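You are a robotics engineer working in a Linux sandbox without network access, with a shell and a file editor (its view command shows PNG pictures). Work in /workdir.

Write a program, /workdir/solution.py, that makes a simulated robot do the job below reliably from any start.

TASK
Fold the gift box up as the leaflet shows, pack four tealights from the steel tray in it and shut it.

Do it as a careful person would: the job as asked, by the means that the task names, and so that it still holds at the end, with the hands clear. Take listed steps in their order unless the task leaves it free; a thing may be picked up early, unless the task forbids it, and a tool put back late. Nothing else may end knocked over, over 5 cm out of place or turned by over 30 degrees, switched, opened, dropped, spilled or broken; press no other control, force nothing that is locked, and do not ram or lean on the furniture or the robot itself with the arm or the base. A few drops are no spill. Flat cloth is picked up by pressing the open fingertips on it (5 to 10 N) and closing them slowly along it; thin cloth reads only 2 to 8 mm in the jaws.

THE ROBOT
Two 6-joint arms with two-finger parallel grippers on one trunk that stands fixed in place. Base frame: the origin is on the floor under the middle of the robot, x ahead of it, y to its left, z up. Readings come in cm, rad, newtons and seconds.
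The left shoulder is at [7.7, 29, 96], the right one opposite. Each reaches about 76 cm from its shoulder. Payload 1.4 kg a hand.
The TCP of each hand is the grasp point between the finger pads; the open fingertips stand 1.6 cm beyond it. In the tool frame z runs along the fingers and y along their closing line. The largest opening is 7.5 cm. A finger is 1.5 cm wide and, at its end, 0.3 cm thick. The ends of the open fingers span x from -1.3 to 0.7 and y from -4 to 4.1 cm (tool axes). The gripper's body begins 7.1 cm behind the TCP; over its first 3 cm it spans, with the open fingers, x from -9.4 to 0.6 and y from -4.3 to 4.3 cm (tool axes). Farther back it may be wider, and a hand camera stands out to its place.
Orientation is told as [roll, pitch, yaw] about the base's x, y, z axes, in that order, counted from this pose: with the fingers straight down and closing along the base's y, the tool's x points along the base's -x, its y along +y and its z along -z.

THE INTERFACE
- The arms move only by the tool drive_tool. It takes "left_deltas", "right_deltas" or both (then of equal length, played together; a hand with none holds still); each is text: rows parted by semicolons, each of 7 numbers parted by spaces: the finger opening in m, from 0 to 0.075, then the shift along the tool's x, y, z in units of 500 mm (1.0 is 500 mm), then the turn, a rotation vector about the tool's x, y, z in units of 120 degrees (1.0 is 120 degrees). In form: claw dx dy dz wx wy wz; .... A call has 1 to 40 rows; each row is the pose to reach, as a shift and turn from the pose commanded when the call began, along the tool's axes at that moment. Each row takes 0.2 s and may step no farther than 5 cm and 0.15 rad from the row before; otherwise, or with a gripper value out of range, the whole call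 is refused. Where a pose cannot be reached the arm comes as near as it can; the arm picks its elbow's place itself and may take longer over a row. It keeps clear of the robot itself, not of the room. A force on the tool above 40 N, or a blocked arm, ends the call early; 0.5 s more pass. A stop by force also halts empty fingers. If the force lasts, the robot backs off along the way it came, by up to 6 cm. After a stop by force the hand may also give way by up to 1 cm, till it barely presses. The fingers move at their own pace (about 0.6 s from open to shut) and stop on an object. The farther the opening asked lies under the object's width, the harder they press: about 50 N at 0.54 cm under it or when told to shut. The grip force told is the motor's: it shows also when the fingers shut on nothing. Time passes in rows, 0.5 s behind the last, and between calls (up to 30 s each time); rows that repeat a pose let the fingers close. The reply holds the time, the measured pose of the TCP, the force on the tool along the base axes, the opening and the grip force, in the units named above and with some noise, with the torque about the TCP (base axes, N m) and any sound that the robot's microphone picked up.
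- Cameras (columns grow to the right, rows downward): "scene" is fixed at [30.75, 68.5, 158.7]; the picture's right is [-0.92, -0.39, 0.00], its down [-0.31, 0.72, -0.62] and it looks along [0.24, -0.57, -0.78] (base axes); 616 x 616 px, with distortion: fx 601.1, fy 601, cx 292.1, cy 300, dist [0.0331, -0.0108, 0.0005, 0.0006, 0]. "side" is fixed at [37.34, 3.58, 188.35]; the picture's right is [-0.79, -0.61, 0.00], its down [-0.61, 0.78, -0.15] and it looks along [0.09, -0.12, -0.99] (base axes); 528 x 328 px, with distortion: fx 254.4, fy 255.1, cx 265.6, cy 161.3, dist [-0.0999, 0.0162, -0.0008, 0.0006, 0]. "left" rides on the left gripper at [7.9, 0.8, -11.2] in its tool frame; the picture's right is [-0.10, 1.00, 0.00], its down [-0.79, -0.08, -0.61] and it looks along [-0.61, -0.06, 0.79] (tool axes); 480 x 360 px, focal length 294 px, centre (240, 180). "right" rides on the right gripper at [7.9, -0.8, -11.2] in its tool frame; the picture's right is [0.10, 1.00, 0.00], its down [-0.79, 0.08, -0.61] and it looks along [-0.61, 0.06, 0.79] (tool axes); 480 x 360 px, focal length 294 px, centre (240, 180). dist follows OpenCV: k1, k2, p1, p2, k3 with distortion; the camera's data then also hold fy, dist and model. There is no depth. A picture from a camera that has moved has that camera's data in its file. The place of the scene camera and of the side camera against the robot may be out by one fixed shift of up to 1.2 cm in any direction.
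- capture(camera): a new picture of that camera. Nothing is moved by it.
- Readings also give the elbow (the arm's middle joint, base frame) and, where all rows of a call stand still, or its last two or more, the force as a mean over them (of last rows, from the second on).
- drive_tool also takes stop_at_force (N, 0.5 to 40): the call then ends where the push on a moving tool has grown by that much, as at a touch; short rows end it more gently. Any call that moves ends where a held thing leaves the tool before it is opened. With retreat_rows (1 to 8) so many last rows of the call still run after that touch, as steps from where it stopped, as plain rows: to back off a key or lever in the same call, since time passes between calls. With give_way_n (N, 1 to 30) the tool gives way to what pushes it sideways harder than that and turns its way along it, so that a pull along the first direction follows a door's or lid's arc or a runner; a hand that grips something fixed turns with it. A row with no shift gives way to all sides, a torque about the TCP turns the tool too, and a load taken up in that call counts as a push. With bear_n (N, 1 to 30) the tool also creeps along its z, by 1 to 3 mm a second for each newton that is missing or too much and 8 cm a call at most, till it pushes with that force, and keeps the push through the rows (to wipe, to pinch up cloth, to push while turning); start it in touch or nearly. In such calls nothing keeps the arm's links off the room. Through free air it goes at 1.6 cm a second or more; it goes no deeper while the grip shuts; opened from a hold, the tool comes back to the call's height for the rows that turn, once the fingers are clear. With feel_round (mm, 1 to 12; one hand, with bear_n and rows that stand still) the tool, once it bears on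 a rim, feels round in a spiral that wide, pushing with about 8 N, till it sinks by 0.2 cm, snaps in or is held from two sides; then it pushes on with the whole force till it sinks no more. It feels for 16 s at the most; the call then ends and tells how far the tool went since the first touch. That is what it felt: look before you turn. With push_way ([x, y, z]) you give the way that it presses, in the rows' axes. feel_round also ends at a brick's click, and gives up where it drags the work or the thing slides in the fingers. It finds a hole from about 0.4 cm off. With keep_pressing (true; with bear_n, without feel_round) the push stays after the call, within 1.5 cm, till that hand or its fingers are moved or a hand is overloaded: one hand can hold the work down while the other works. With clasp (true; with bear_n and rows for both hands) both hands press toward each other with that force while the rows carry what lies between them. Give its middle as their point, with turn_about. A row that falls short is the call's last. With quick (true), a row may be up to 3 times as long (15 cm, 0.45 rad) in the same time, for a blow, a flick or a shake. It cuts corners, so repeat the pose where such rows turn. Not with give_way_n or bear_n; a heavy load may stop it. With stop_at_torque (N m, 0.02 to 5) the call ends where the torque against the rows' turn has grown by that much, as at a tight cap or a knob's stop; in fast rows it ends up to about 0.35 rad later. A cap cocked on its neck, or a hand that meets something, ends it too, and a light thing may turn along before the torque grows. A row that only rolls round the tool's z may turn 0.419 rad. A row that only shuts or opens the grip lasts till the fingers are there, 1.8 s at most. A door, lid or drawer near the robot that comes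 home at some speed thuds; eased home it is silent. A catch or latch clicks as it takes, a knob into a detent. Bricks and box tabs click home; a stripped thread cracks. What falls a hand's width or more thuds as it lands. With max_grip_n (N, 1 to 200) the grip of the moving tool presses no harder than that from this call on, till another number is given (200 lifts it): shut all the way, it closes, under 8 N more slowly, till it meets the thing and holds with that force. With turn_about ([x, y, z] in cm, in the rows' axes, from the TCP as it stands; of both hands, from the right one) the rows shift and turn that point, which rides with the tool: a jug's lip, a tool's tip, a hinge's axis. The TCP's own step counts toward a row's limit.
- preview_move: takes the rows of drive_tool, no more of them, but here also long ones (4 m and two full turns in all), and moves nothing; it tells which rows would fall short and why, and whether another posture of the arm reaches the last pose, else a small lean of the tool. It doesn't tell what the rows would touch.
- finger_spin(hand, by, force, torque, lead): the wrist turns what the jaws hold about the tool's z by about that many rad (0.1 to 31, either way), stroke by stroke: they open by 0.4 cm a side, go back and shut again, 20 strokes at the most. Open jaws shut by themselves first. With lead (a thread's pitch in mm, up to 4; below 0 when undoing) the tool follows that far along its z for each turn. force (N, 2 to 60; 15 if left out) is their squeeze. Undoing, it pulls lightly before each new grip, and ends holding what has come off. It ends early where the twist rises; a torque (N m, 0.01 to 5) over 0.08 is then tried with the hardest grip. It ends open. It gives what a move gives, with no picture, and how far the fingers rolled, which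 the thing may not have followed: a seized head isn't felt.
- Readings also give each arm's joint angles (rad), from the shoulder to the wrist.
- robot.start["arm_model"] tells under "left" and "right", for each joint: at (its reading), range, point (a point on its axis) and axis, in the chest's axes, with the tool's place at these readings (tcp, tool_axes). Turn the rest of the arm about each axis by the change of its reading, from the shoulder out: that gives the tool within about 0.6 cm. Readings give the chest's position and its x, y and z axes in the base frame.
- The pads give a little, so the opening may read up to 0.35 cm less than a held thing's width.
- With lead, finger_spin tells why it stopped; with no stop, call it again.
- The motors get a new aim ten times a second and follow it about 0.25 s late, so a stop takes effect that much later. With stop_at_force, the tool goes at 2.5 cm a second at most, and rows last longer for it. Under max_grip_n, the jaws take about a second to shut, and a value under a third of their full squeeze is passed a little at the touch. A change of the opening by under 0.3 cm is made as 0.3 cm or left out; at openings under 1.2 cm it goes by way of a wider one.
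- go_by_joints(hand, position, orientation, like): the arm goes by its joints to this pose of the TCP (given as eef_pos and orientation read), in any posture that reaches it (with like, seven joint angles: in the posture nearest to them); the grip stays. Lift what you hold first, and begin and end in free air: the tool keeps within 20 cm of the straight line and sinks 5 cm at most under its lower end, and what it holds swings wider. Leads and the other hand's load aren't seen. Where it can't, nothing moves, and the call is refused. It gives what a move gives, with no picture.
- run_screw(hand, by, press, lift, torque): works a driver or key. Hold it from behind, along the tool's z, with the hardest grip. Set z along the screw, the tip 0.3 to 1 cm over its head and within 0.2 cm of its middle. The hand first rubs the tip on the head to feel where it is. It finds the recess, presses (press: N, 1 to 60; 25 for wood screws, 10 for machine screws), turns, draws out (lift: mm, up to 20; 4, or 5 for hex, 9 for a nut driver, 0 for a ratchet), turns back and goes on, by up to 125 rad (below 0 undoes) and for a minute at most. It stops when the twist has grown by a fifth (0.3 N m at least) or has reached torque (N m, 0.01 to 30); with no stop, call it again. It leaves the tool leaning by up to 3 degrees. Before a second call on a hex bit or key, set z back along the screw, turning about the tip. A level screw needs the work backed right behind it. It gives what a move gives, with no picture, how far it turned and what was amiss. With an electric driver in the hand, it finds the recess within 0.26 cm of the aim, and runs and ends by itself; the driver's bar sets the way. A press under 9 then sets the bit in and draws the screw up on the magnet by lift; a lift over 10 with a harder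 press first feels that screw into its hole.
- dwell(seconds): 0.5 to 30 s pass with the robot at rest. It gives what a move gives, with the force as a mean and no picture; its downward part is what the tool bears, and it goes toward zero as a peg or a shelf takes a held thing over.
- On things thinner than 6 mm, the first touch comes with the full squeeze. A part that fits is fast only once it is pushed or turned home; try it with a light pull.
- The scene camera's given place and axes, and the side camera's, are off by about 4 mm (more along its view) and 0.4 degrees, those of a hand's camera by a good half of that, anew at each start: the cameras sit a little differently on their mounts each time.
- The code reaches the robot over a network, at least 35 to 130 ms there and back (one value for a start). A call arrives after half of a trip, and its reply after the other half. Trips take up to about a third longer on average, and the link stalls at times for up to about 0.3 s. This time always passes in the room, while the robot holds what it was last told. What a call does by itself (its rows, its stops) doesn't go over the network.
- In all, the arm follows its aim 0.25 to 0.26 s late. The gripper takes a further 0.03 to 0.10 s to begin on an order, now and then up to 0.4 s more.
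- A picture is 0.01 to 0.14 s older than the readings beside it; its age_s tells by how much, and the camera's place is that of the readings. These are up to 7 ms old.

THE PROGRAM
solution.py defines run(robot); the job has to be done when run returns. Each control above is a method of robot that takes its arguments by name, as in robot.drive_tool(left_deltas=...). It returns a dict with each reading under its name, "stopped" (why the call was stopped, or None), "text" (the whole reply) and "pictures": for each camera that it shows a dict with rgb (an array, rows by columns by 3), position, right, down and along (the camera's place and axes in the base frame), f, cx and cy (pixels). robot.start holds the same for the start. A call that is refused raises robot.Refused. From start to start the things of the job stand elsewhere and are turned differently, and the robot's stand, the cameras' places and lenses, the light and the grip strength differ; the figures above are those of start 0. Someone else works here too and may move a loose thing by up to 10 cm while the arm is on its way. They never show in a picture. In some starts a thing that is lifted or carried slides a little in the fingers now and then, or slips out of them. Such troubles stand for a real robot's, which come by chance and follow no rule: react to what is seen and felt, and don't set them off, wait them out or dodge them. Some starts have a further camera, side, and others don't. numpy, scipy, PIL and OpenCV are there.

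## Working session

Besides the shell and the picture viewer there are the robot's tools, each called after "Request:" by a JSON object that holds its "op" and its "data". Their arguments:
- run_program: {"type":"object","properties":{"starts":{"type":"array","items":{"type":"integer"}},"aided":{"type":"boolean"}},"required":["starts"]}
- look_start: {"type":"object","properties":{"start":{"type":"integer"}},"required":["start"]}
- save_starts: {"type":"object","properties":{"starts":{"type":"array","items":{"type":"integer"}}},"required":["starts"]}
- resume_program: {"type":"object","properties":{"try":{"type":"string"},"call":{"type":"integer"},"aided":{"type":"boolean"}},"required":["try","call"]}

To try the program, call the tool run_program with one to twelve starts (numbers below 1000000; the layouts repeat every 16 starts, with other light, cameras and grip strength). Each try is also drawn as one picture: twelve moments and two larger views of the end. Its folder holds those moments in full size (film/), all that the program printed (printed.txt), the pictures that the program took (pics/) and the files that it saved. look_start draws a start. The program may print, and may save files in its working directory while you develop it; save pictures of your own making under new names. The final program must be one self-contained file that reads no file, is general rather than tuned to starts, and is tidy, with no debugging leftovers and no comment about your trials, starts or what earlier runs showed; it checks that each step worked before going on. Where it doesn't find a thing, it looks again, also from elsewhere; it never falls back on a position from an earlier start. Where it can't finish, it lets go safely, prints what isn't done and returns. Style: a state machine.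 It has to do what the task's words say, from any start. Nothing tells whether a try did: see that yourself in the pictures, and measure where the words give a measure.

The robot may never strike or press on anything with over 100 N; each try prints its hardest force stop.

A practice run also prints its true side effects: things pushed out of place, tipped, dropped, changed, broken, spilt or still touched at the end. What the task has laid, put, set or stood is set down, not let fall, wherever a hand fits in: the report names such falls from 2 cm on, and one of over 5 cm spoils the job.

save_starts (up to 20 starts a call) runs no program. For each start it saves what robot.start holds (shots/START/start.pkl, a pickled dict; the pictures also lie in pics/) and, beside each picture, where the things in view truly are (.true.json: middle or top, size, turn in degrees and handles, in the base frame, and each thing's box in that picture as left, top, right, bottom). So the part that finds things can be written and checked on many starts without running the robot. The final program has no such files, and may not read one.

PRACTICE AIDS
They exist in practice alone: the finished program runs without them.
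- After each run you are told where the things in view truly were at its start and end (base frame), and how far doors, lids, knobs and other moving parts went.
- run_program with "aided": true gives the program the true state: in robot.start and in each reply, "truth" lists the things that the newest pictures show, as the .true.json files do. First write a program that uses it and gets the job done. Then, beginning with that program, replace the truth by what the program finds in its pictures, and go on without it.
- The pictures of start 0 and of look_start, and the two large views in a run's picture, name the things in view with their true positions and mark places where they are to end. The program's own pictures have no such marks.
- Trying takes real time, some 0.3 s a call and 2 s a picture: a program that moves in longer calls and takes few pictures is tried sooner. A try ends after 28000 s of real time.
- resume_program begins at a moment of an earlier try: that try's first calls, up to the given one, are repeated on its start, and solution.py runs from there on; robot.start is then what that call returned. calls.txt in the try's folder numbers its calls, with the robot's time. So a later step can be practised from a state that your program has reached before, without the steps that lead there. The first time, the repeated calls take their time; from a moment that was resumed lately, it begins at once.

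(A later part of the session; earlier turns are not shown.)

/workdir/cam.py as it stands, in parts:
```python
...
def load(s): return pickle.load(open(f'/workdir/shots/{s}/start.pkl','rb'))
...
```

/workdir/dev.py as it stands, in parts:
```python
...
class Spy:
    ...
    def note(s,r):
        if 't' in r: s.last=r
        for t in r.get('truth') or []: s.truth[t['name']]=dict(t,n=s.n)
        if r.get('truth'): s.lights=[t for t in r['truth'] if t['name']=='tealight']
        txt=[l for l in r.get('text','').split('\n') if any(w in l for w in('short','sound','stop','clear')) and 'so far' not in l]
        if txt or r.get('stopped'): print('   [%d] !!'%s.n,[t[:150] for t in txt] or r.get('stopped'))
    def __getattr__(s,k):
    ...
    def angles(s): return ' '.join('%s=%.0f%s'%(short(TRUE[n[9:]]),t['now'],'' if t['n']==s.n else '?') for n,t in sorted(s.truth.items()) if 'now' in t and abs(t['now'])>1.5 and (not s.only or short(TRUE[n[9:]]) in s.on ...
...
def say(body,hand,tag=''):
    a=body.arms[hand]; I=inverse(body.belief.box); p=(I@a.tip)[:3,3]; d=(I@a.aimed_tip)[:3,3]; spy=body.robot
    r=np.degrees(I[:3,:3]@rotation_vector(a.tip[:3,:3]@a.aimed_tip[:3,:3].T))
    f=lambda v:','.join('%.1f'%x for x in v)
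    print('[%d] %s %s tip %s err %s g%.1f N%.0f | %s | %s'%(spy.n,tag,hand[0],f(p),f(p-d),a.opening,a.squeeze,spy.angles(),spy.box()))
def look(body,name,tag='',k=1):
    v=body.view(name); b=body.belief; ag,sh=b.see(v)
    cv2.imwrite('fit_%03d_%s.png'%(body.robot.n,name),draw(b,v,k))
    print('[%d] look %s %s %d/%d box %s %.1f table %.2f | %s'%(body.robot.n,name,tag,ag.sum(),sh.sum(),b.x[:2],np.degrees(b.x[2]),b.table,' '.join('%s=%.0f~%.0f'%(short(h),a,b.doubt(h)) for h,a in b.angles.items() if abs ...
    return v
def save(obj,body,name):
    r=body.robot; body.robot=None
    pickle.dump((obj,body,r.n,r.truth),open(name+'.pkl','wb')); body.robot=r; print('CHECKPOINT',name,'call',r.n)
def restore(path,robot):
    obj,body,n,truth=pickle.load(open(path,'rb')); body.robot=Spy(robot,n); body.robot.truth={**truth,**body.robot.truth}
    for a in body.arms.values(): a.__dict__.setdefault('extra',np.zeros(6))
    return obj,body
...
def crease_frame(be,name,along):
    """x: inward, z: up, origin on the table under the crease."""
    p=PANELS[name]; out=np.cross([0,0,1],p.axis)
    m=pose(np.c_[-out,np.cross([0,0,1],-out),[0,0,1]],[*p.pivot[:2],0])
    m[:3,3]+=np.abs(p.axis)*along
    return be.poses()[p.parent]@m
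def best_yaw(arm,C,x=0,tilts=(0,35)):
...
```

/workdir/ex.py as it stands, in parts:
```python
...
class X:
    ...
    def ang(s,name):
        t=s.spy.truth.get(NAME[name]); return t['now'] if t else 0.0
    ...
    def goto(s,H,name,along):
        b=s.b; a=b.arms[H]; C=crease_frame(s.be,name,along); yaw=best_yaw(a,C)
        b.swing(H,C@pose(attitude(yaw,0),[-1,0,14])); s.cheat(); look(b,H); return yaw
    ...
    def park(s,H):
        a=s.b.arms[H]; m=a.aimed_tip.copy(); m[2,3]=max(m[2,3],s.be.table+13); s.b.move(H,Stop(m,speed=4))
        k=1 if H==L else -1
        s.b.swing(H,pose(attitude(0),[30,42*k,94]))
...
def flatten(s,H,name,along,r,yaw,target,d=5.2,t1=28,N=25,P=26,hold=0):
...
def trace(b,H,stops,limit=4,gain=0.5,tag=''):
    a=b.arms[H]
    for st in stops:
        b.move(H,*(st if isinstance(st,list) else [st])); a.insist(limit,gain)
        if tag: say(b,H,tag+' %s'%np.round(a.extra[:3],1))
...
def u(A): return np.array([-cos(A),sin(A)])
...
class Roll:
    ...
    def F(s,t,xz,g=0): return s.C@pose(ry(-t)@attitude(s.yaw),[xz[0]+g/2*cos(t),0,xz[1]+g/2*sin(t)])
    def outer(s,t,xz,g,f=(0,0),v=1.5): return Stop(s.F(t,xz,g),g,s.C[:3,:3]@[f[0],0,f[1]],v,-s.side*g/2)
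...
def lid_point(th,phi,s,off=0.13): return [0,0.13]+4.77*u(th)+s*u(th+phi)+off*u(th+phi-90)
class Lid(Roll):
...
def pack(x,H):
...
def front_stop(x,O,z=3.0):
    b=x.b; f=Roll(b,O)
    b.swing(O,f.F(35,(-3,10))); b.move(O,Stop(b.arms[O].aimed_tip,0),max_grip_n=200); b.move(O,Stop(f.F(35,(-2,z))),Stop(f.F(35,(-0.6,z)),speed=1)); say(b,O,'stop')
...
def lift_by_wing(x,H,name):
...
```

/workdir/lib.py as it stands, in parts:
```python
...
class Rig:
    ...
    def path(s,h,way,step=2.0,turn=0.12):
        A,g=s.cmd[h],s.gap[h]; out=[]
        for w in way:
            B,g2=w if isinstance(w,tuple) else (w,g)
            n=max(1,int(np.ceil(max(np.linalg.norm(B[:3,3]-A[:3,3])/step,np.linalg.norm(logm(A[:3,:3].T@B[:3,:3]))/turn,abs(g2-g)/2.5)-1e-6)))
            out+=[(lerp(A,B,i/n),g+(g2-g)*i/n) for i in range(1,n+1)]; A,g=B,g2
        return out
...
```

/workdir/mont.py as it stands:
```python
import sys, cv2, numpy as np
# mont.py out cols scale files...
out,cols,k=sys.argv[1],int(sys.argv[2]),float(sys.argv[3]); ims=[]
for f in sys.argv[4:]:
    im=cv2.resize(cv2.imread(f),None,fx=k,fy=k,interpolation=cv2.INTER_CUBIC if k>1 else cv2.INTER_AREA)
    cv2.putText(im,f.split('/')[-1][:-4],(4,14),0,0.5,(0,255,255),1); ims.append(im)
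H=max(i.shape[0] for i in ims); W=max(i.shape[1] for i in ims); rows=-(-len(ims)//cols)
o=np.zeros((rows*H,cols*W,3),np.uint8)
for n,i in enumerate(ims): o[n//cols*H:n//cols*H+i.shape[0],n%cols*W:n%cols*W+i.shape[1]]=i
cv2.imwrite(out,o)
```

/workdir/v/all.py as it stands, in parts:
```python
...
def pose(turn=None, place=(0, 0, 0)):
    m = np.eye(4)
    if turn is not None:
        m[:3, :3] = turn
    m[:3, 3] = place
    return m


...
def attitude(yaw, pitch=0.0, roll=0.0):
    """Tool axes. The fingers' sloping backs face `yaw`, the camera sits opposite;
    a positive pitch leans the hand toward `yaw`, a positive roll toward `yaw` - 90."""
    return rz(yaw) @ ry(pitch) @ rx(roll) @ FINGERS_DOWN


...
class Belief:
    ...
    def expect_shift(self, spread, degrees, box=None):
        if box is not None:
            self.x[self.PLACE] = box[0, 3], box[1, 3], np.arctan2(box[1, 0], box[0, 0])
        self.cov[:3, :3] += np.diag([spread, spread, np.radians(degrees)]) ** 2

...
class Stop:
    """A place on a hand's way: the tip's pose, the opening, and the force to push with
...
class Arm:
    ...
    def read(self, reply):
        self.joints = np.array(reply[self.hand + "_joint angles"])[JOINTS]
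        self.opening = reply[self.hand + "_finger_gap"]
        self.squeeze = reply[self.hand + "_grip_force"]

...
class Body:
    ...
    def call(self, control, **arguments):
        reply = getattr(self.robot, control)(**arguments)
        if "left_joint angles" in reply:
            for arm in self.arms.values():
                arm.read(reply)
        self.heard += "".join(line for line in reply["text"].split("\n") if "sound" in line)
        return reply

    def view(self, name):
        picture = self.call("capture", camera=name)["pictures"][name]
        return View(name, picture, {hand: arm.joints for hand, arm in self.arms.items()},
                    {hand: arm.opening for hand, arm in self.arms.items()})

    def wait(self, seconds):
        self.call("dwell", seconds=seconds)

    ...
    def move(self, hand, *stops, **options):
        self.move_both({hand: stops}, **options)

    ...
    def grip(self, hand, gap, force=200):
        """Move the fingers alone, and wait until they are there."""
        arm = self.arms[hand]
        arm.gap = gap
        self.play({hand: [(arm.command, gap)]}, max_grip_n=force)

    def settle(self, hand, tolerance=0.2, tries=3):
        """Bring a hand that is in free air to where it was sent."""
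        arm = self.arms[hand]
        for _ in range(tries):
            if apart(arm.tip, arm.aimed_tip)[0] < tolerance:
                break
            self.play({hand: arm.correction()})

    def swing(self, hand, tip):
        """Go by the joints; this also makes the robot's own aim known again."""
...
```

View /workdir/runs/055_start4/film.png

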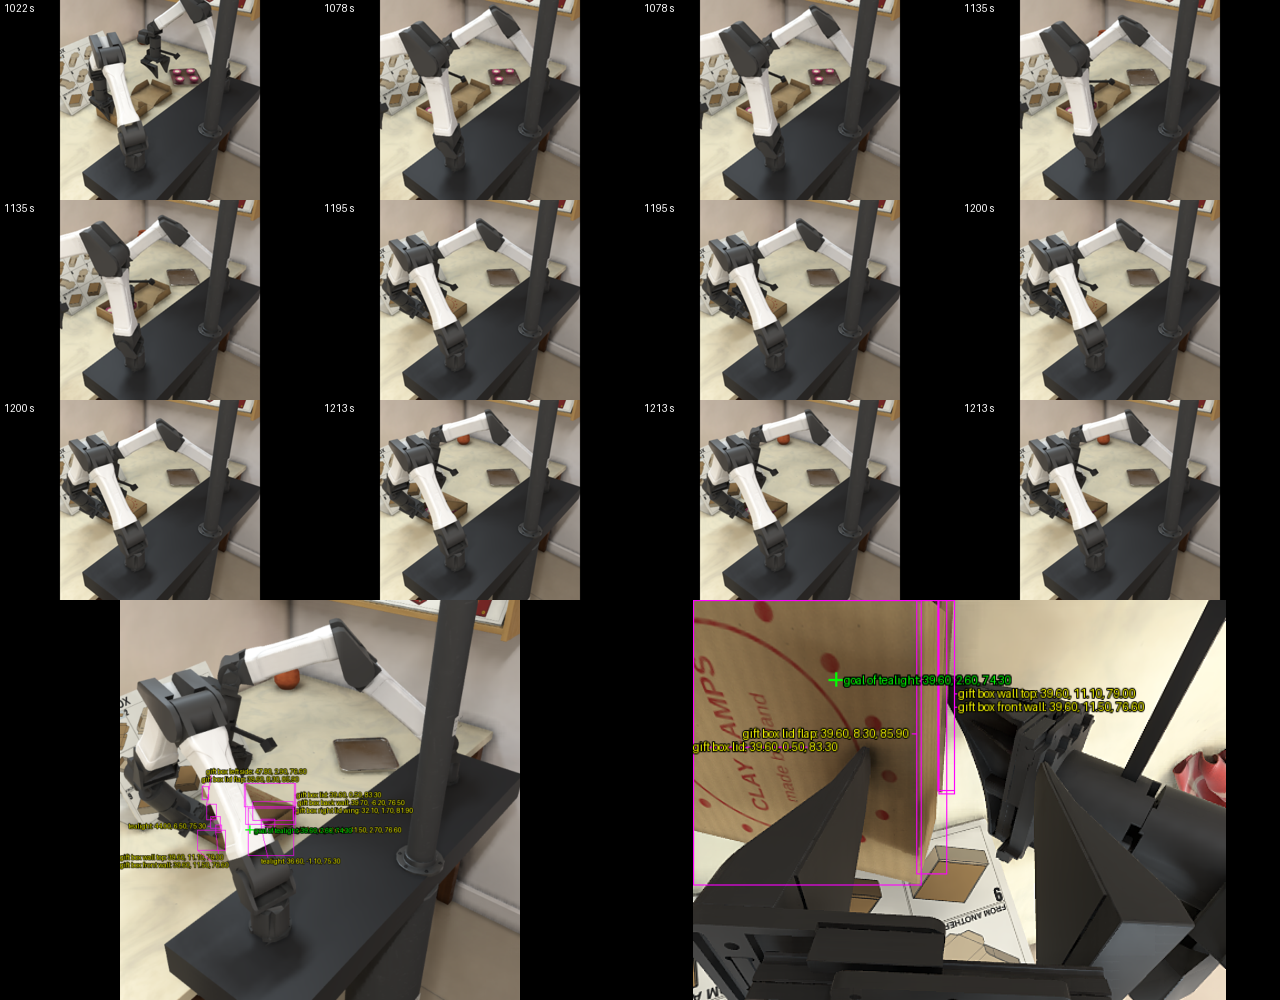

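View /workdir/v/leaf.png

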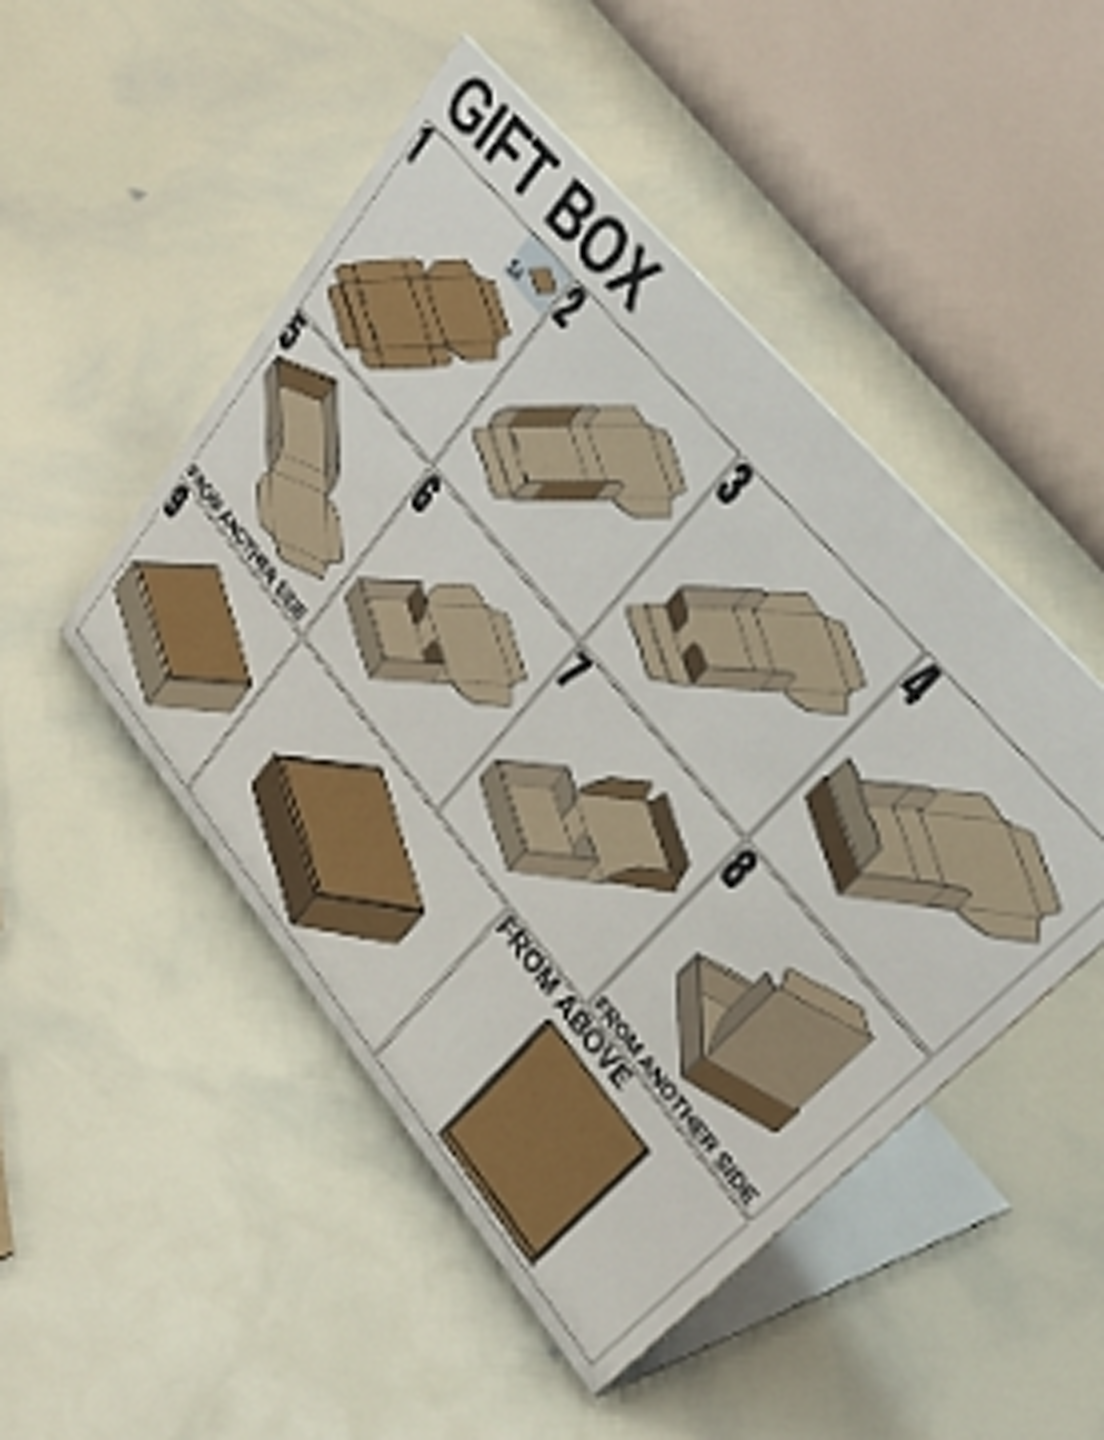

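```bash
cd /workdir; cat runs/055_start4/printed.txt | tail -40 | cut -c1-400; python3 - <<'E'
import json,glob
seen={}
for f in glob.glob('shots/*/pics/*.true.json'):
    for t in json.load(open(f))['things']:
        if 'shut_open' in t: seen.setdefault(t['name'],set()).add(tuple(t['shut_open']))
        else: seen.setdefault(t['name'],set()).add(tuple(sorted(t.keys())))
for k,v in seen.items(): print(k,v)
E
```

```text
gift box {('centre', 'foot_top_z', 'name', 'size', 'tilt', 'yaw'), ('box', 'centre', 'foot_top_z', 'name', 'size', 'tilt', 'yaw')}
tealight {('centre', 'foot_top_z', 'name', 'size', 'tilt', 'yaw'), ('box', 'centre', 'foot_top_z', 'name', 'size', 'tilt', 'yaw')}
gift box inside {('name', 'size', 'top', 'yaw')}
steel tray {('box', 'centre', 'foot_top_z', 'name', 'size', 'tilt', 'yaw')}
gift box lid {(90.0, 0.0)}
gift box left lid wing {(90.0, 0.0)}
gift box back wall {(90.0, 0.0)}
gift box left back ear {(90.0, 0.0)}
gift box lid flap {(90.0, 0.0)}
gift box right lid wing {(90.0, 0.0)}
gift box right back ear {(90.0, 0.0)}
gift box left side {(90.0, 0.0)}
gift box right side {(90.0, 0.0)}
gift box right front ear {(90.0, 0.0)}
leaflet {('centre', 'foot_top_z', 'name', 'size', 'tilt', 'yaw'), ('box', 'centre', 'foot_top_z', 'name', 'size', 'tilt', 'yaw')}
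gift box inner wall {(90.0, 0.0)}
gift box left front ear {(90.0, 0.0)}
gift box wall top {(90.0, 0.0)}
gift box front wall {(90.0, 0.0)}
```

```bash
cd /workdir; grep -l -i "sound\|click" runs/*/log.txt runs/*/printed.txt 2>/dev/null | head; grep -h -i "sound\|click" runs/*/log.txt | cut -c1-200 | sort | uniq -c | head; echo; cut -c1-250 runs/041_start4/log.txt | tail -32
```

```text
[352] over l tip 0.0,-11.4,6.0 err 0.0,0.2,-0.0 g5.8 N0 | front=53 inner=31 fe-=83 s-=84? be+=-8 fe+=84 s+=86 rim=55 | 42.0 12.0 180
[353] 76 94 [ 0.5 -0.1  0.7] l tip 0.5,-7.9,3.6 err 0.5,-0.3,-0.6 g5.2 N0 | front=69 inner=35 fe-=94 s-=83 be+=-8 fe+=86 s+=85 rim=68 | 42.0 12.0 180
[354] 79 80 [0.8 0.1 2.1] l tip 0.5,-8.0,4.4 err 0.5,-0.3,-0.9 g4.6 N0 | front=69 inner=34 fe-=86 s-=84 be+=-8 fe+=87 s+=85 rim=63 | 42.0 12.0 180
[355] 82 97 [ 1.  -0.1  2.1] l tip 0.2,-7.4,4.4 err 0.2,-0.1,-0.1 g4.6 N1 | front=77 inner=35 fe-=88 s-=84 be+=-8 fe+=88 s+=85 rim=63 | 42.0 12.0 180
[356] 84 113 [1.1 0.1 1.8] l tip 0.1,-6.9,3.8 err 0.1,0.2,0.1 g4.3 N1 | front=86 inner=39 fe-=96 s-=86 be+=-8 fe+=93 s+=86 rim=65 | 42.0 12.0 180
[357] 85 130 [ 1.2 -0.1  0.5] l tip 0.0,-7.1,3.5 err 0.0,0.1,0.6 g3.7 N0 | front=86 inner=43 fe-=90 s-=87 be+=-8 fe+=90 s+=87 rim=73 | 42.0 12.0 180
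[358] deep [ 1.3 -0.1 -0.8] l tip -0.0,-7.2,2.5 err -0.0,0.1,0.6 g3.2 N1 | front=87 inner=48 fe-=89 s-=89 be+=-8 fe+=89 s+=89 rim=87 | 42.0 12.0 180
[359] deep [ 1.1  0.1 -0.5] l tip -0.2,-7.2,1.0 err -0.2,0.2,-0.1 g3.2 N2 | front=88 inner=59 fe-=90 s-=89 be+=-8 fe+=90 s+=89 rim=90 | 42.0 12.0 180
[360] deep [ 0.9  0.2 -0.9] l tip -0.4,-7.1,0.6 err -0.4,0.2,0.2 g3.2 N1 | front=88 inner=58 fe-=90 s-=90 be+=-8 fe+=90 s+=90 rim=94 | 42.0 12.0 180
[361] deep [ 0.6  0.3 -1. ] l tip -0.5,-7.1,0.5 err -0.5,0.2,0.1 g3.2 N1 | front=88 inner=57 fe-=90 s-=90 be+=-8 fe+=90 s+=90 rim=94 | 42.0 12.0 180
[362] close l tip -0.3,-7.5,0.5 err -0.3,0.0,0.1 g2.4 N1 | front=88 inner=81 fe-=90 s-=88 be+=-8 fe+=90 s+=88 rim=81 | 42.0 12.0 180
   [363] !! ['stopped in row 2 (left hand): the held thing left the tool; the commanded pose is now the measured one']
[364] close l tip -0.4,-8.1,0.5 err -0.4,-0.2,0.1 g1.8 N0 | front=90 inner=101 fe-=90 s-=89 be+=-8 fe+=90 s+=89 rim=78 | 42.0 12.0 179
[365] close l tip -0.3,-8.1,0.5 err -0.3,0.0,0.1 g1.2 N0 | front=90 inner=101 fe-=90 s-=89 be+=-8 fe+=90 s+=89 rim=78 | 42.0 12.0 179
[366] close l tip -0.4,-8.3,0.4 err -0.4,0.4,0.1 g0.8 N58 | front=90 inner=101 fe-=90 s-=89 be+=-8 fe+=90 s+=89 rim=79 | 42.0 12.0 179
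[367] push [-0.1  0.2 -0. ] l tip -0.2,-8.1,0.4 err -0.2,0.2,0.0 g0.8 N59 | front=90 inner=101 fe-=90 s-=89 be+=-8 fe+=90 s+=89 rim=79 | 42.0 12.0 179
[368] push [-0.3  0.3 -0.2] l tip -0.2,-8.1,0.4 err -0.2,0.2,0.1 g0.8 N59 | front=90 inner=101 fe-=90 s-=89 be+=-8 fe+=90 s+=89 rim=79 | 42.0 12.0 179
[370] look left  113/146 box [42.7  12.38] -180.1 table 74.00 | front=89~1 rim=79~2 inner=100~2 s+=89~2 fe+=90~2 be+=-8~2 s-=89~2 fe-=90~2
[370] rest l tip 0.3,-8.2,8.8 err 0.2,0.1,-0.2 g3.0 N0 | front=90 inner=100 fe-=90 s-=89? be+=-8 fe+=90 s+=89 rim=80 | 42.0 12.0 179
CHECKPOINT rolled call 370
```

```bash
cd /workdir; python3 - <<'E'
s=open('dev.py').read()
s=s.replace("""txt=[l for l in r.get('text','').split('\\n') if any(w in l for w in('short','sound','stop','clear')) and 'so far' not in l]""",
"""txt=[l for l in r.get('text','').split('\\n') if l.strip() and not l.startswith(('t:','left_','right_','chest','truth')) and 'so far' not in l and 'picture' not in l]""")
open('dev.py','w').write(s)
E
grep -n "txt=" dev.py
cat >> ex.py <<'E'
def unfold(x,H,name,A,z=2.3):
    b=x.b; be=b.belief; a=b.arms[H]; C=crease_frame(be,name,0); yaw=best_yaw(a,C,tilts=(0,))
    P=lambda X,Z,v=2.5: Stop(C@pose(attitude(yaw),[X+0.3,0,Z]),0,speed=v)
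    b.swing(H,P(2,11).tip); b.grip(H,0); b.move(H,P(2,z)); trace(b,H,[P(-z/np.tan(np.radians(A)),z,1)]*2,tag='u'); b.wait(3); a.extra[:]=0
    b.move(H,P(1,z),P(1,10)); b.view(H); say(b,H,'unfolded')
def shut_lid(x,H,O):
    b=x.b; a=b.arms[H]; r=Lid(b,H); b.swing(H,r.F(10,(-19,19))); b.grip(H,7.5); x.be.expect_shift(0.5,2); look(b,H); r=Lid(b,H)
    th,ph=x.be.angles['back'],x.be.angles['lid']; e=lid_point(th,ph,16.3); print('lid end',e,th,ph); assert e[1]>0.9
    z=max(0.5,e[1]-2.5)
    b.move(H,r.outer(50,(e[0]-4,e[1]+7),7.5,v=3),r.outer(50,(e[0]-2.5,z),7.5),r.outer(50,(e[0]+2,z),7.5)); say(b,H,'under')
    for way in (((th+10,8,50,14.3),(max(th+15,35),11,50,14),(55,12,50,13.8),(75,14,48,13.5)),((88,24,45,13.2),(90,36,42,13),(90,48,38,13),(90,60,32,13),(90,70,26,13))):
        b.move(H,*[r.outer(t,lid_point(th,ph,s),7.5,0.5*u(th+ph+90),2) for th,ph,t,s in way]); say(b,H,'up')
    f=Roll(b,O); b.move(O,Stop(f.F(35,(-2.5,3))),Stop(f.F(35,(-2.5,7.6))),Stop(f.F(35,(-1,7.6)))); b.settle(O); say(b,O,'by')
    trace(b,O,[Stop(f.F(35,(1.8,7.6)),force=f.C[:3,0],speed=0.7)]*2,tag='nudge')
    b.move(H,r.outer(22,lid_point(82,88,13),7.5,(0,-2),1)); say(b,H,'in'); b.arms[O].extra[:]=0
    b.move(O,Stop(f.F(35,(-2.5,7.6))),Stop(f.F(35,(-2.5,3))),Stop(f.F(35,(-0.6,3)))); say(b,H,'now')
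    b.move(H,r.outer(20,lid_point(90,86,13),7.5,(0,-2),1)); say(b,H,'down'); b.view('scene')
    assert x.ang('lid')>81
    b.move(H,r.outer(20,lid_point(90,90,13),7.5,(1,-4),0.3)); say(b,H,'down'); b.view('scene')
    b.move(H,r.outer(20,lid_point(90,90,13),7.5,(4,-22),1)); say(b,H,'press'); b.wait(8); b.view('scene')
    save(None,b,'pressed')
    b.move(H,r.outer(20,lid_point(90,90,13),7.5),r.outer(20,lid_point(90,90,13)+[0,4],7.5)); say(b,H,'up4')
    b.move(H,r.outer(20,lid_point(90,90,13)+[0,19],7.5)); b.view(H); say(b,H,'rest'); b.wait(5); b.view('scene'); say(b,H,'rest'); print(b.heard)
E
cat > solution.py <<'E'
import sys; sys.path.insert(0,'/workdir')
from ex import *
def run(robot):
    _,b=restore('/workdir/runs/044_start4/flap.pkl',robot); x=X(b); be=b.belief
    b.robot.only=('back','lid','w+','w-','flap','be+','be-')
    print(robot.start.keys()); print(b.call('dwell',seconds=0.5)['text'][:1500])
    unfold(x,R,'flap',42)
    for name,along,r,target in (('wing+',22.5,4.01,160),):
        flatten(x,R,name,along,r,x.goto(R,name,along),target,d=4.6,hold=4)
    lift_by_wing(x,R,'wing+')
    f=Roll(b,L); b.move(L,Stop(f.F(0,(0.33,1.5)))); b.grip(L,3); b.move(L,Stop(f.F(0,(0.33,10)))); front_stop(x,L); save(None,b,'lifted')
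    shut_lid(x,R,L)
E
```

```text
17:        txt=[l for l in r.get('text','').split('\n') if l.strip() and not l.startswith(('t:','left_','right_','chest','truth')) and 'so far' not in l and 'picture' not in l]
```

Request:
{"op": "resume_program", "data": {"try": "044_start4", "call": 595, "aided": true}}

```text
start 4: the program crashed; ended at 1110 s after 61 calls; force stops 0; side effects: gift tray was pushed out of place; gift lid is still touched; gift flap is still touched; picture: runs/056_start4/film.png
truly, at the start (base frame, cm): gift box middle [36.0, 14.0, 74.1], turned -172.0 degrees; tealight middle [29.7, -34.6, 75.4], turned 81.0 degrees; gift box inside top [36.0, 13.8, 74.3], turned -172.0 degrees; tealight middle [41.8, -36.0, 75.4], turned 61.0 degrees; tealight middle [35.9, -29.2, 75.4], turned 101.0 degrees; tealight middle [35.6, -41.4, 75.4], turned 41.0 degrees; steel tray middle [35.7, -35.3, 74.6], turned -139.0 degrees; gift box right lid wing middle [29.5, -9.1, 74.1], turned to 0.0 degrees (shut 90.0, open 0.0); gift box right back ear middle [27.1, 1.6, 74.1], turned to 0.0 degrees (shut 90.0, open 0.0); gift box lid middle [39.0, -7.5, 74.1], turned to 0.0 degrees (shut 90.0, open 0.0); gift box back wall middle [37.5, 3.0, 74.1], turned to -0.0 degrees (shut 90.0, open 0.0); gift box right side middle [25.5, 12.5, 74.1], turned to 0.0 degrees (shut 90.0, open 0.0); gift box lid flap middle [40.4, -17.5, 74.1], turned to 0.0 degrees (shut 90.0, open 0.0); gift box left lid wing middle [48.5, -6.5, 74.1], turned to 0.0 degrees (shut 90.0, open 0.0); gift box left back ear middle [47.9, 4.5, 74.1], turned to 0.0 degrees (shut 90.0, open 0.0); gift box right front ear middle [24.0, 23.6, 74.1], turned to -0.0 degrees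 (shut 90.0, open 0.0)
truly, at the end (base frame, cm): gift box middle [40.0, 10.6, 74.1], turned 178.0 degrees; tealight middle [30.2, -46.0, 75.4], turned 85.0 degrees; gift box inside top [40.0, 10.4, 74.3], turned 178.0 degrees; tealight middle [42.3, -46.6, 75.4], turned 65.0 degrees; tealight middle [35.9, -40.2, 75.4], turned 105.0 degrees; tealight middle [36.5, -52.4, 75.4], turned 45.0 degrees; gift box lid middle [39.7, 3.3, 87.0], turned to 7.5 degrees (shut 90.0, open 0.0); gift box lid flap middle [39.9, 6.4, 95.3], turned to 75.7 degrees (shut 90.0, open 0.0); gift box inner wall middle [40.3, 18.6, 76.7], turned to 98.1 degrees (shut 90.0, open 0.0); gift box wall top middle [40.3, 19.0, 79.0], turned to 80.9 degrees (shut 90.0, open 0.0); gift box right lid wing middle [32.1, 5.4, 87.1], turned to 90.6 degrees (shut 90.0, open 0.0); gift box front wall middle [40.3, 19.3, 76.6], turned to 89.5 degrees (shut 90.0, open 0.0); gift box right side middle [31.8, 10.9, 76.6], turned to 88.9 degrees (shut 90.0, open 0.0); gift box left lid wing middle [47.6, 4.8, 87.1], turned to 86.1 degrees (shut 90.0, open 0.0); gift box left side middle [48.2, 10.3, 76.6], turned to 88.9 degrees (shut 90.0, open 0.0); gift box back wall middle [39.7, 2.0, 76.6], turned to 91.1 degrees (shut 90.0, open 0.0)
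truly, parts that move: gift box right lid wing turns from 90 (shut) to 0 (open) degrees: 0 at the start, 0 to 156.7 on the way, 90.6 at the end; gift box right back ear turns from 90 (shut) to 0 (open) degrees: 0 at the start, 0 to 103.5 on the way, 103.2 at the end; gift box lid turns from 90 (shut) to 0 (open) degrees: 0 at the start, -2 to 12.1 on the way, 7.5 at the end; gift box back wall turns from 90 (shut) to 0 (open) degrees: -0 at the start, -0.9 to 91.3 on the way, 91.1 at the end; gift box right side turns from 90 (shut) to 0 (open) degrees: 0 at the start, 0 to 88.9 on the way, 88.9 at the end; gift box lid flap turns from 90 (shut) to 0 (open) degrees: 0 at the start, 0 to 92.7 on the way, 75.7 at the end; gift box left lid wing turns from 90 (shut) to 0 (open) degrees: 0 at the start, 0 to 86.1 on the way, 86.1 at the end; gift box left back ear turns from 90 (shut) to 0 (open) degrees: 0 at the start, 0 to 87.9 on the way, 87.9 at the end
Traceback (most recent call last):
  File "solution.py", line 12, in run
    shut_lid(x,R,L)
    ~~~~~~~~^^^^^^^
  File "/workdir/ex.py", line 374, in shut_lid
    assert x.ang('lid')>81
           ^^^^^^^^^^^^^^^
AssertionError
```

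```bash
cd /workdir; D=$(ls -d runs/*|tail -1); cut -c1-260 $D/log.txt | sed 's/| front=.*//'
```

```text
   [595] !! ['taken']
dict_keys(['stopped', 'text', 't', 'left_eef_pos', 'left_orientation', 'left_force', 'left_moment', 'left_finger_gap', 'left_grip_force', 'left_joint angles', 'left_elbow', 'right_eef_pos', 'right_orientation', 'right_force', 'right_moment', 'right_finger_gap'
t: 1023.7
left_eef_pos: [39.38, 11.01, 77.28]
left_orientation: [0.002, 0.03, 0.031]
left_force: [0.4, 0.0, 0.1]
left_mean force: [-0.15, 0.05, 0.02]
left_moment: [0.0, 0.0, -0.03]
left_finger_gap: 0.88
left_grip_force: 38.9
left_joint angles: [0.457, 0.815, 0.0, 1.534, 0.819, 1.559, 0.489]
left_elbow: [24.99, 20.61, 114.09]
right_eef_pos: [38.93, -27.1, 84.78]
right_orientation: [-0.025, 0.103, -0.007]
right_force: [-0.9, 0.2, -1.5]
right_mean force: [-0.37, 0.38, -2.24]
right_moment: [-0.08, -0.08, -0.05]
right_finger_gap: 7.48
right_grip_force: 0.1
right_joint angles: [0.084, 0.588, 0.0, 1.62, 1.038, 1.587, 0.091]
right_elbow: [22.59, -28.61, 118.01]
chest position: [0.01, 0.0, 96.01]
chest axes: [[1.0, 0.0, 0.0], [0.0, 1.0, 0.0], [0.0, 0.0, 1.0]]
   [598] !! ["right joints allow a turn about the tool's z of: [1.92, -2.269]"]
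   [599] !! ["right joints allow a turn about the tool's z of: [1.92, -2.269]"]
   [600] !! ["right joints allow a turn about the tool's z of: [2.094, -2.094]"]
[600] u [ 0.  -0.5  1. ] r tip 0.1,31.5,1.9 err 0.1,-0.5,-0.4 g0.0 N44 | be-=88? w-=86 flap=44 be+=90 w+=79 | 39.7 2.3 180
   [601] !! ["right joints allow a turn about the tool's z of: [2.094, -2.094]"]
[601] u [ 0.1 -0.9  2. ] r tip 0.1,31.6,1.9 err 0.1,-0.4,-0.4 g0.0 N45 | be-=88? w-=86 flap=44 be+=90 w+=79 | 39.7 2.3 180
   [603] !! ["right joints allow a turn about the tool's z of: [1.92, -2.269]"]
   [604] !! ['taken']
[604] unfolded r tip 0.0,28.2,9.8 err 0.0,-0.2,-0.2 g0.0 N45 | be-=88? w-=86 flap=70 be+=90 w+=79 | 39.7 2.3 180
   [606] !! ['taken']
[606] look right  98/227 box [40.47  2.84] -178.0 table 73.97 
   [607] !! ["right joints allow a turn about the tool's z of: [3.316, -0.873]"]
   [608] !! ['taken']
[608] look right  86/214 box [40.91  2.8 ] -178.9 table 73.97 
   [609] !! ["right joints allow a turn about the tool's z of: [3.316, -0.873]"]
   [610] !! ["right joints allow a turn about the tool's z of: [3.316, -0.873]"]
   [611] !! ["right joints allow a turn about the tool's z of: [3.316, -0.873]"]
   [612] !! ["right joints allow a turn about the tool's z of: [3.316, -0.873]"]
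   [613] !! ["right joints allow a turn about the tool's z of: [3.316, -0.873]"]
wing+ yaw 90 a0 79 d 4.60: down 79(g7.5 t-1 x4.0)    [614] !! ["right joints allow a turn about the tool's z of: [3.316, -0.873]"]
   [615] !! ["right joints allow a turn about the tool's z of: [3.491, -0.698]"]
99: 99(g4.5 t17 x4.1)    [616] !! ["right joints allow a turn about the tool's z of: [3.491, -0.698]"]
119: 120(g3.6 t28 x4.3)    [617] !! ["right joints allow a turn about the tool's z of: [3.491, -0.698]"]
140: 139(g2.8 t30 x4.3)    [618] !! ["right joints allow a turn about the tool's z of: [3.491, -0.698]"]
160: 157(g1.9 t30 x4.3) hold 157(g1.9 t30 x4.3)    [620] !! ["right joints allow a turn about the tool's z of: [3.316, -0.873]"]
   [621] !! ["right joints allow a turn about the tool's z of: [3.316, -0.873]"]
   [622] !! ['taken']

   -> rest be-=88? w-=86? flap=70 be+=90 w+=92 39.7 2.3 180
   [624] !! ['taken']
[624] look right  117/251 box [40.74  2.72] -179.0 table 73.97 
   [625] !! ["right joints allow a turn about the tool's z of: [3.316, -0.873]"]
   [626] !! ["right joints allow a turn about the tool's z of: [3.316, -0.873]"]
   [627] !! ["right joints allow a turn about the tool's z of: [3.316, -0.873]"]
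   [628] !! ["right joints allow a turn about the tool's z of: [3.316, -0.873]"]
[628] gripped r tip 7.5,24.0,2.3 err -0.1,0.0,0.3 g0.2 N12 | be-=88? w-=86 flap=70 be+=90? w+=91 | 39.7 2.3 180
   [629] !! ["right joints allow a turn about the tool's z of: [2.967, -1.222]"]
[629] lifted r tip 7.8,20.4,10.7 err 0.1,0.8,-0.2 g0.3 N15 | back=25 be-=88? w-=86? lid=5 flap=70 be+=90 w+=91 | 39.5 2.4 179 tilt 2
   [630] !! ["right joints allow a turn about the tool's z of: [2.793, -1.396]"]
[630] lifted r tip 8.1,15.2,14.4 err 0.5,0.8,0.2 g0.3 N11 | back=47 be-=88? w-=86? lid=7 flap=70 be+=90 w+=80 | 39.5 2.5 178 tilt 2
   [632] !! ["right joints allow a turn about the tool's z of: [3.142, -1.047]"]
   [633] !! ["right joints allow a turn about the tool's z of: [3.142, -1.047]"]
   [634] !! ["right joints allow a turn about the tool's z of: [2.967, -1.222]"]
[634] let go r tip 7.1,19.7,14.2 err -0.4,0.1,-0.1 g4.0 N0 | back=15? be-=88 w-=86? flap=70 be+=90 w+=91 | 39.6 2.5 179
   [635] !! ["left joints allow a turn about the tool's z of: [2.618, -1.571]"]
   [636] !! ["left joints allow a turn about the tool's z of: [2.618, -1.571]"]
   [637] !! ["left joints allow a turn about the tool's z of: [2.618, -1.571]"]
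   [639] !! ["left joints allow a turn about the tool's z of: [2.269, -1.92]"]
   [640] !! ["left joints allow a turn about the tool's z of: [2.443, -1.745]"]
[640] stop l tip -0.2,-9.5,3.0 err -0.2,-0.3,0.0 g0.0 N46 | back=15 be-=88? w-=86? lid=-2 flap=70 be+=90 w+=91 | 39.9 2.2 -180
CHECKPOINT lifted call 640
   [642] !! ["right joints allow a turn about the tool's z of: [2.094, -2.094]"]
   [643] !! ['taken']
[643] look right  111/137 box [40.55  2.75] -178.4 table 73.97 
lid end [-20.48   5.08] 13.8556087779457 0.09944974175273996
   [644] !! ["right joints allow a turn about the tool's z of: [2.269, -1.745]"]
[644] under r tip 0.4,24.8,5.2 err 0.4,0.0,-0.3 g7.5 N0 | back=15 be-=88? w-=86 lid=-2 flap=70 be+=90? w+=91 | 39.9 2.2 -180
   [645] !! ["right joints allow a turn about the tool's z of: [1.571, -2.618]"]
[645] up r tip 0.1,8.8,19.9 err 0.1,1.1,-1.2 g7.5 N2 | back=56 be-=88? w-=86 flap=71 be+=90? w+=91 | 39.9 2.5 180 tilt 17
   [646] !! ["right joints allow a turn about the tool's z of: [1.222, -2.793]"]
[646] up r tip -0.1,-0.1,13.7 err -0.1,6.8,2.6 g7.5 N2 | back=91 be-=88? w-=86 lid=12 flap=70 be+=90? w+=91 | 40.3 4.6 177
   [647] !! ["left joints allow a turn about the tool's z of: [2.443, -1.745]"]
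   [648] !! ["left joints allow a turn about the tool's z of: [2.443, -1.745]"]
   [649] !! ["left joints allow a turn about the tool's z of: [2.443, -1.745]"]
   [650] !! ["left joints allow a turn about the tool's z of: [2.443, -1.745]"]
[650] by l tip 0.1,-9.6,7.6 err 0.1,0.1,-0.0 g0.0 N46 | back=91 be-=88? w-=86 lid=4 flap=76 be+=104? w+=91 | 40.0 10.5 178
   [651] !! ["left joints allow a turn about the tool's z of: [2.443, -1.571]"]
[651] nudge [0.1 0.5 0. ] l tip 0.1,-6.5,7.8 err 0.1,0.4,0.2 g0.0 N46 | back=91 be-=88? w-=86 lid=4 flap=76 be+=103 w+=91 | 40.0 10.5 178
   [652] !! ["left joints allow a turn about the tool's z of: [2.443, -1.571]"]
[652] nudge [0.1 1.1 0.1] l tip 0.0,-6.4,7.8 err 0.0,0.4,0.2 g0.0 N46 | back=91 be-=88? w-=86 lid=4 flap=76 be+=103 w+=91 | 40.0 10.5 178
   [653] !! ["right joints allow a turn about the tool's z of: [1.222, -1.396]"]
[653] in r tip 0.0,-4.7,13.8 err 0.0,2.2,5.2 g7.5 N1 | back=91 be-=88? w-=86 lid=5 flap=76 be+=103 w+=91 | 40.0 10.6 178
   [654] !! ["left joints allow a turn about the tool's z of: [2.443, -1.745]"]
[654] now r tip 0.0,-4.7,13.8 err 0.0,2.3,5.2 g7.5 N3 | back=91? be-=88? w-=86 lid=6 flap=76 be+=103 w+=91 | 40.0 10.6 178
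   [655] !! ["right joints allow a turn about the tool's z of: [1.222, -1.571]"]
[655] down r tip 0.0,-5.2,13.7 err 0.0,2.7,6.5 g7.5 N2 | back=91 be-=88? w-=86 lid=8 flap=76 be+=103? w+=91 | 40.0 10.6 178
   [656] !! ['taken']
```

```bash
cd /workdir; sed -i "s/and 'so far' not in l and 'picture' not in l\]/and 'so far' not in l and 'picture' not in l and 'joints allow' not in l and l.strip()!='taken']/" dev.py; ls runs/056_start4/film runs/056_start4/pics; python3 mont.py v/m.png 3 1 runs/056_start4/film/0[5-9]*.png runs/056_start4/film/11*.png
```

```text
runs/056_start4/film:
00_1022s.png
01_1022s.png
02_1077s.png
03_1077s.png
04_1077s.png
05_1077s.png
06_1110s.png
07_1110s.png
08_1110s.png
09_1110s.png
10_1110s.png
11_1110s.png

runs/056_start4/pics:
661_right.json
661_right.png
670_right.json
670_right.png
672_right.json
672_right.png
674_right.json
674_right.png
688_right.json
688_right.png
690_right.json
690_right.png
710_right.json
710_right.png
723_scene.json
723_scene.png
```

View /workdir/v/m.png

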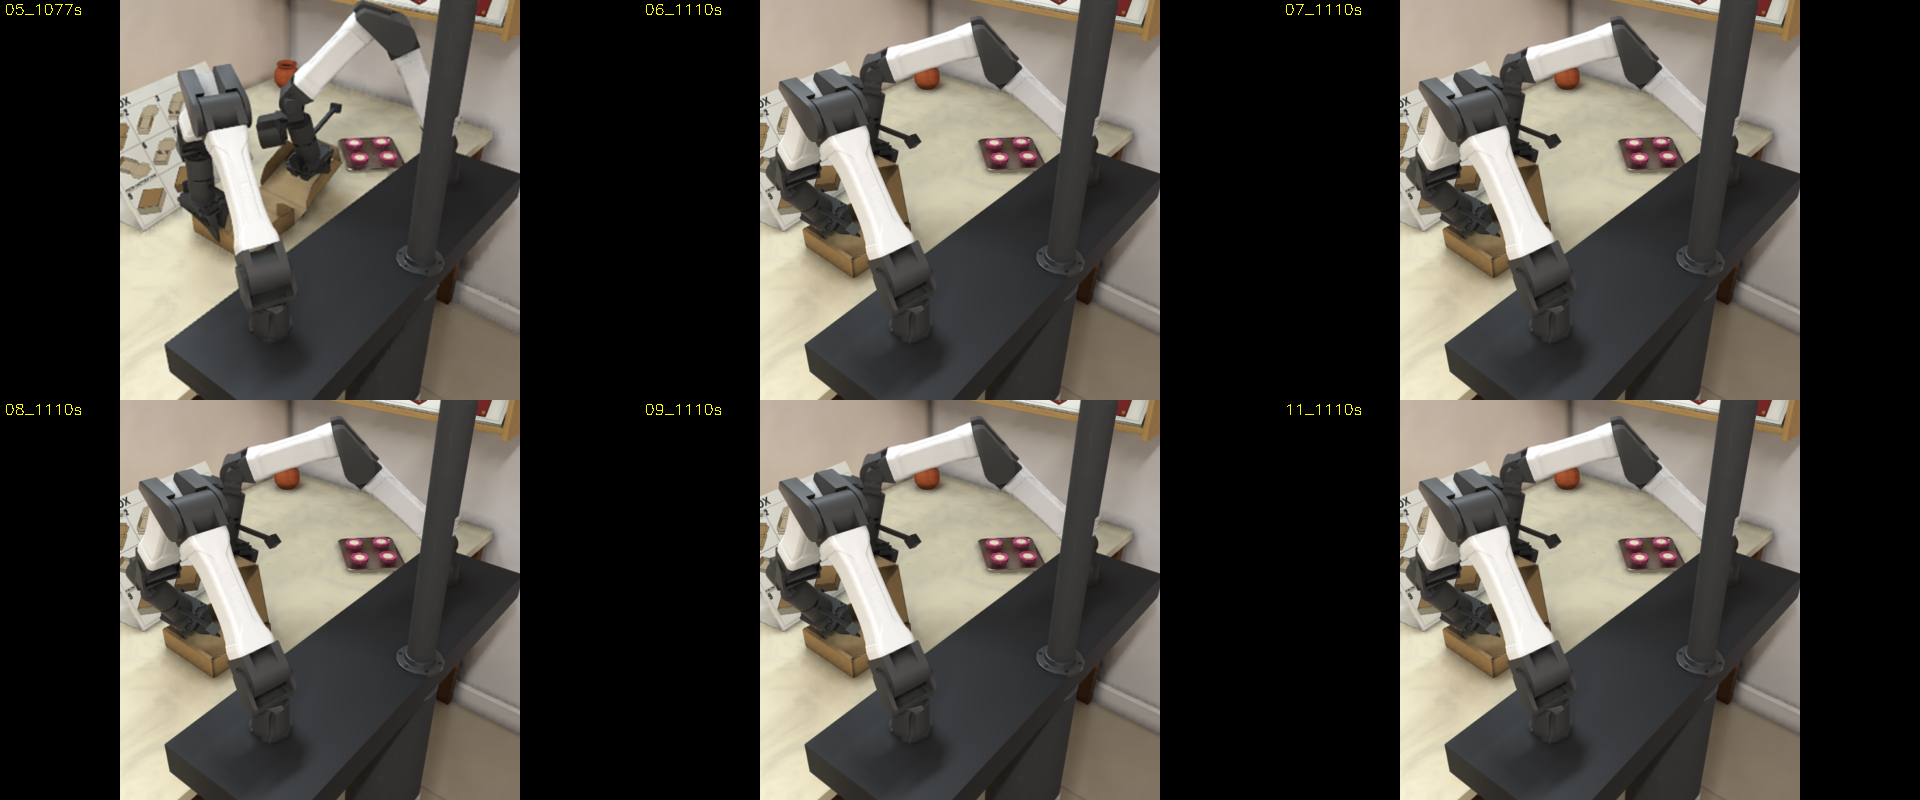

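```bash
cd /workdir; cat > solution.py <<'E'
import sys; sys.path.insert(0,'/workdir')
from ex import *
def run(robot):
    _,b=restore('/workdir/runs/044_start4/flap.pkl',robot); x=X(b); be=b.belief
    b.robot.only=('back','lid','w+','w-','flap','be+','be-')
    unfold(x,R,'flap',48)
    f=Roll(b,L); b.move(L,Stop(f.F(0,(0.33,1.5)))); b.grip(L,3); b.move(L,Stop(f.F(0,(0.33,10)))); x.park(L)
    for name,along,r,target in (('wing+',22.5,4.01,158),):
        flatten(x,R,name,along,r,x.goto(R,name,along),target,d=4.6,hold=4)
    pack(x,R); front_stop(x,L); save(None,b,'packed')
    lift_by_wing(x,R,'wing+')
    shut_lid(x,R,L); b.view('scene')
E
```

```text
(no output)
```

Request:
{"op": "resume_program", "data": {"try": "044_start4", "call": 595, "aided": true}}

```text
start 4: the program ran to its end; ended at 1225 s after 136 calls; force stops 0; side effects: gift tray was pushed out of place; gift front is still touched; picture: runs/057_start4/film.png
truly, at the start (base frame, cm): gift box middle [36.0, 14.0, 74.1], turned -172.0 degrees; tealight middle [29.7, -34.6, 75.4], turned 81.0 degrees; gift box inside top [36.0, 13.8, 74.3], turned -172.0 degrees; tealight middle [41.8, -36.0, 75.4], turned 61.0 degrees; tealight middle [35.9, -29.2, 75.4], turned 101.0 degrees; tealight middle [35.6, -41.4, 75.4], turned 41.0 degrees; steel tray middle [35.7, -35.3, 74.6], turned -139.0 degrees; gift box right lid wing middle [29.5, -9.1, 74.1], turned to 0.0 degrees (shut 90.0, open 0.0); gift box right back ear middle [27.1, 1.6, 74.1], turned to 0.0 degrees (shut 90.0, open 0.0); gift box lid middle [39.0, -7.5, 74.1], turned to 0.0 degrees (shut 90.0, open 0.0); gift box back wall middle [37.5, 3.0, 74.1], turned to -0.0 degrees (shut 90.0, open 0.0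); gift box right side middle [25.5, 12.5, 74.1], turned to 0.0 degrees (shut 90.0, open 0.0); gift box lid flap middle [40.4, -17.5, 74.1], turned to 0.0 degrees (shut 90.0, open 0.0); gift box left lid wing middle [48.5, -6.5, 74.1], turned to 0.0 degrees (shut 90.0, open 0.0); gift box left back ear middle [47.9, 4.5, 74.1], turned to 0.0 degrees (shut 90.0, open 0.0); gift box right front ear middle [24.0, 23.6, 74.1], turned to -0.0 degrees (shut 90.0, open 0.0)
truly, at the end (base frame, cm): gift box middle [39.7, 2.8, 74.1], turned -180.0 degrees; tealight middle [42.9, 5.8, 75.3], turned 158.0 degrees; gift box inside top [39.7, 2.7, 74.3], turned -180.0 degrees; tealight middle [36.8, 5.2, 75.3], turned 168.0 degrees; tealight middle [43.3, -0.6, 75.3], turned 113.0 degrees; tealight middle [36.7, -1.1, 75.3], turned 127.0 degrees; gift box wall top middle [39.7, 11.2, 79.0], turned to 80.8 degrees (shut 90.0, open 0.0); gift box front wall middle [39.7, 11.5, 76.6], turned to 89.5 degrees (shut 90.0, open 0.0); gift box inner wall middle [39.7, 10.8, 76.7], turned to 98.3 degrees (shut 90.0, open 0.0); gift box right side middle [31.5, 2.8, 76.6], turned to 89.4 degrees (shut 90.0, open 0.0); gift box left side middle [47.9, 2.8, 76.6], turned to 89.4 degrees (shut 90.0, open 0.0); gift box lid flap middle [39.7, -2.4, 92.9], turned to 91.8 degrees (shut 90.0, open 0.0); gift box right back ear middle [34.2, -5.5, 76.6], turned to 88.9 degrees (shut 90.0, open 0.0); gift box left back ear middle [45.2, -5.6, 76.6], turned to 88.0 degrees (shut 90.0, open 0.0); gift box back wall middle [39.7, -7.4, 76.0], turned to 50.9 degrees (shut 90.0, open 0.0); gift box right lid wing middle [32.0, -4.7, 85.5], turned to 88.9 degrees (shut 90.0, open 0.0)
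truly, parts that move: gift box right lid wing turns from 90 (shut) to 0 (open) degrees: 0 at the start, 0 to 152.5 on the way, 88.9 at the end; gift box right back ear turns from 90 (shut) to 0 (open) degrees: 0 at the start, 0 to 90.2 on the way, 88.9 at the end; gift box lid turns from 90 (shut) to 0 (open) degrees: 0 at the start, -1.5 to 91.8 on the way, 55.5 at the end; gift box back wall turns from 90 (shut) to 0 (open) degrees: -0 at the start, -0.6 to 90.6 on the way, 50.9 at the end; gift box right side turns from 90 (shut) to 0 (open) degrees: 0 at the start, 0 to 89.4 on the way, 89.4 at the end; gift box lid flap turns from 90 (shut) to 0 (open) degrees: 0 at the start, 0 to 96.8 on the way, 91.8 at the end; gift box left lid wing turns from 90 (shut) to 0 (open) degrees: 0 at the start, 0 to 87.8 on the way, 86.2 at the end; gift box left back ear turns from 90 (shut) to 0 (open) degrees: 0 at the start, 0 to 89 on the way, 88 at the end
```

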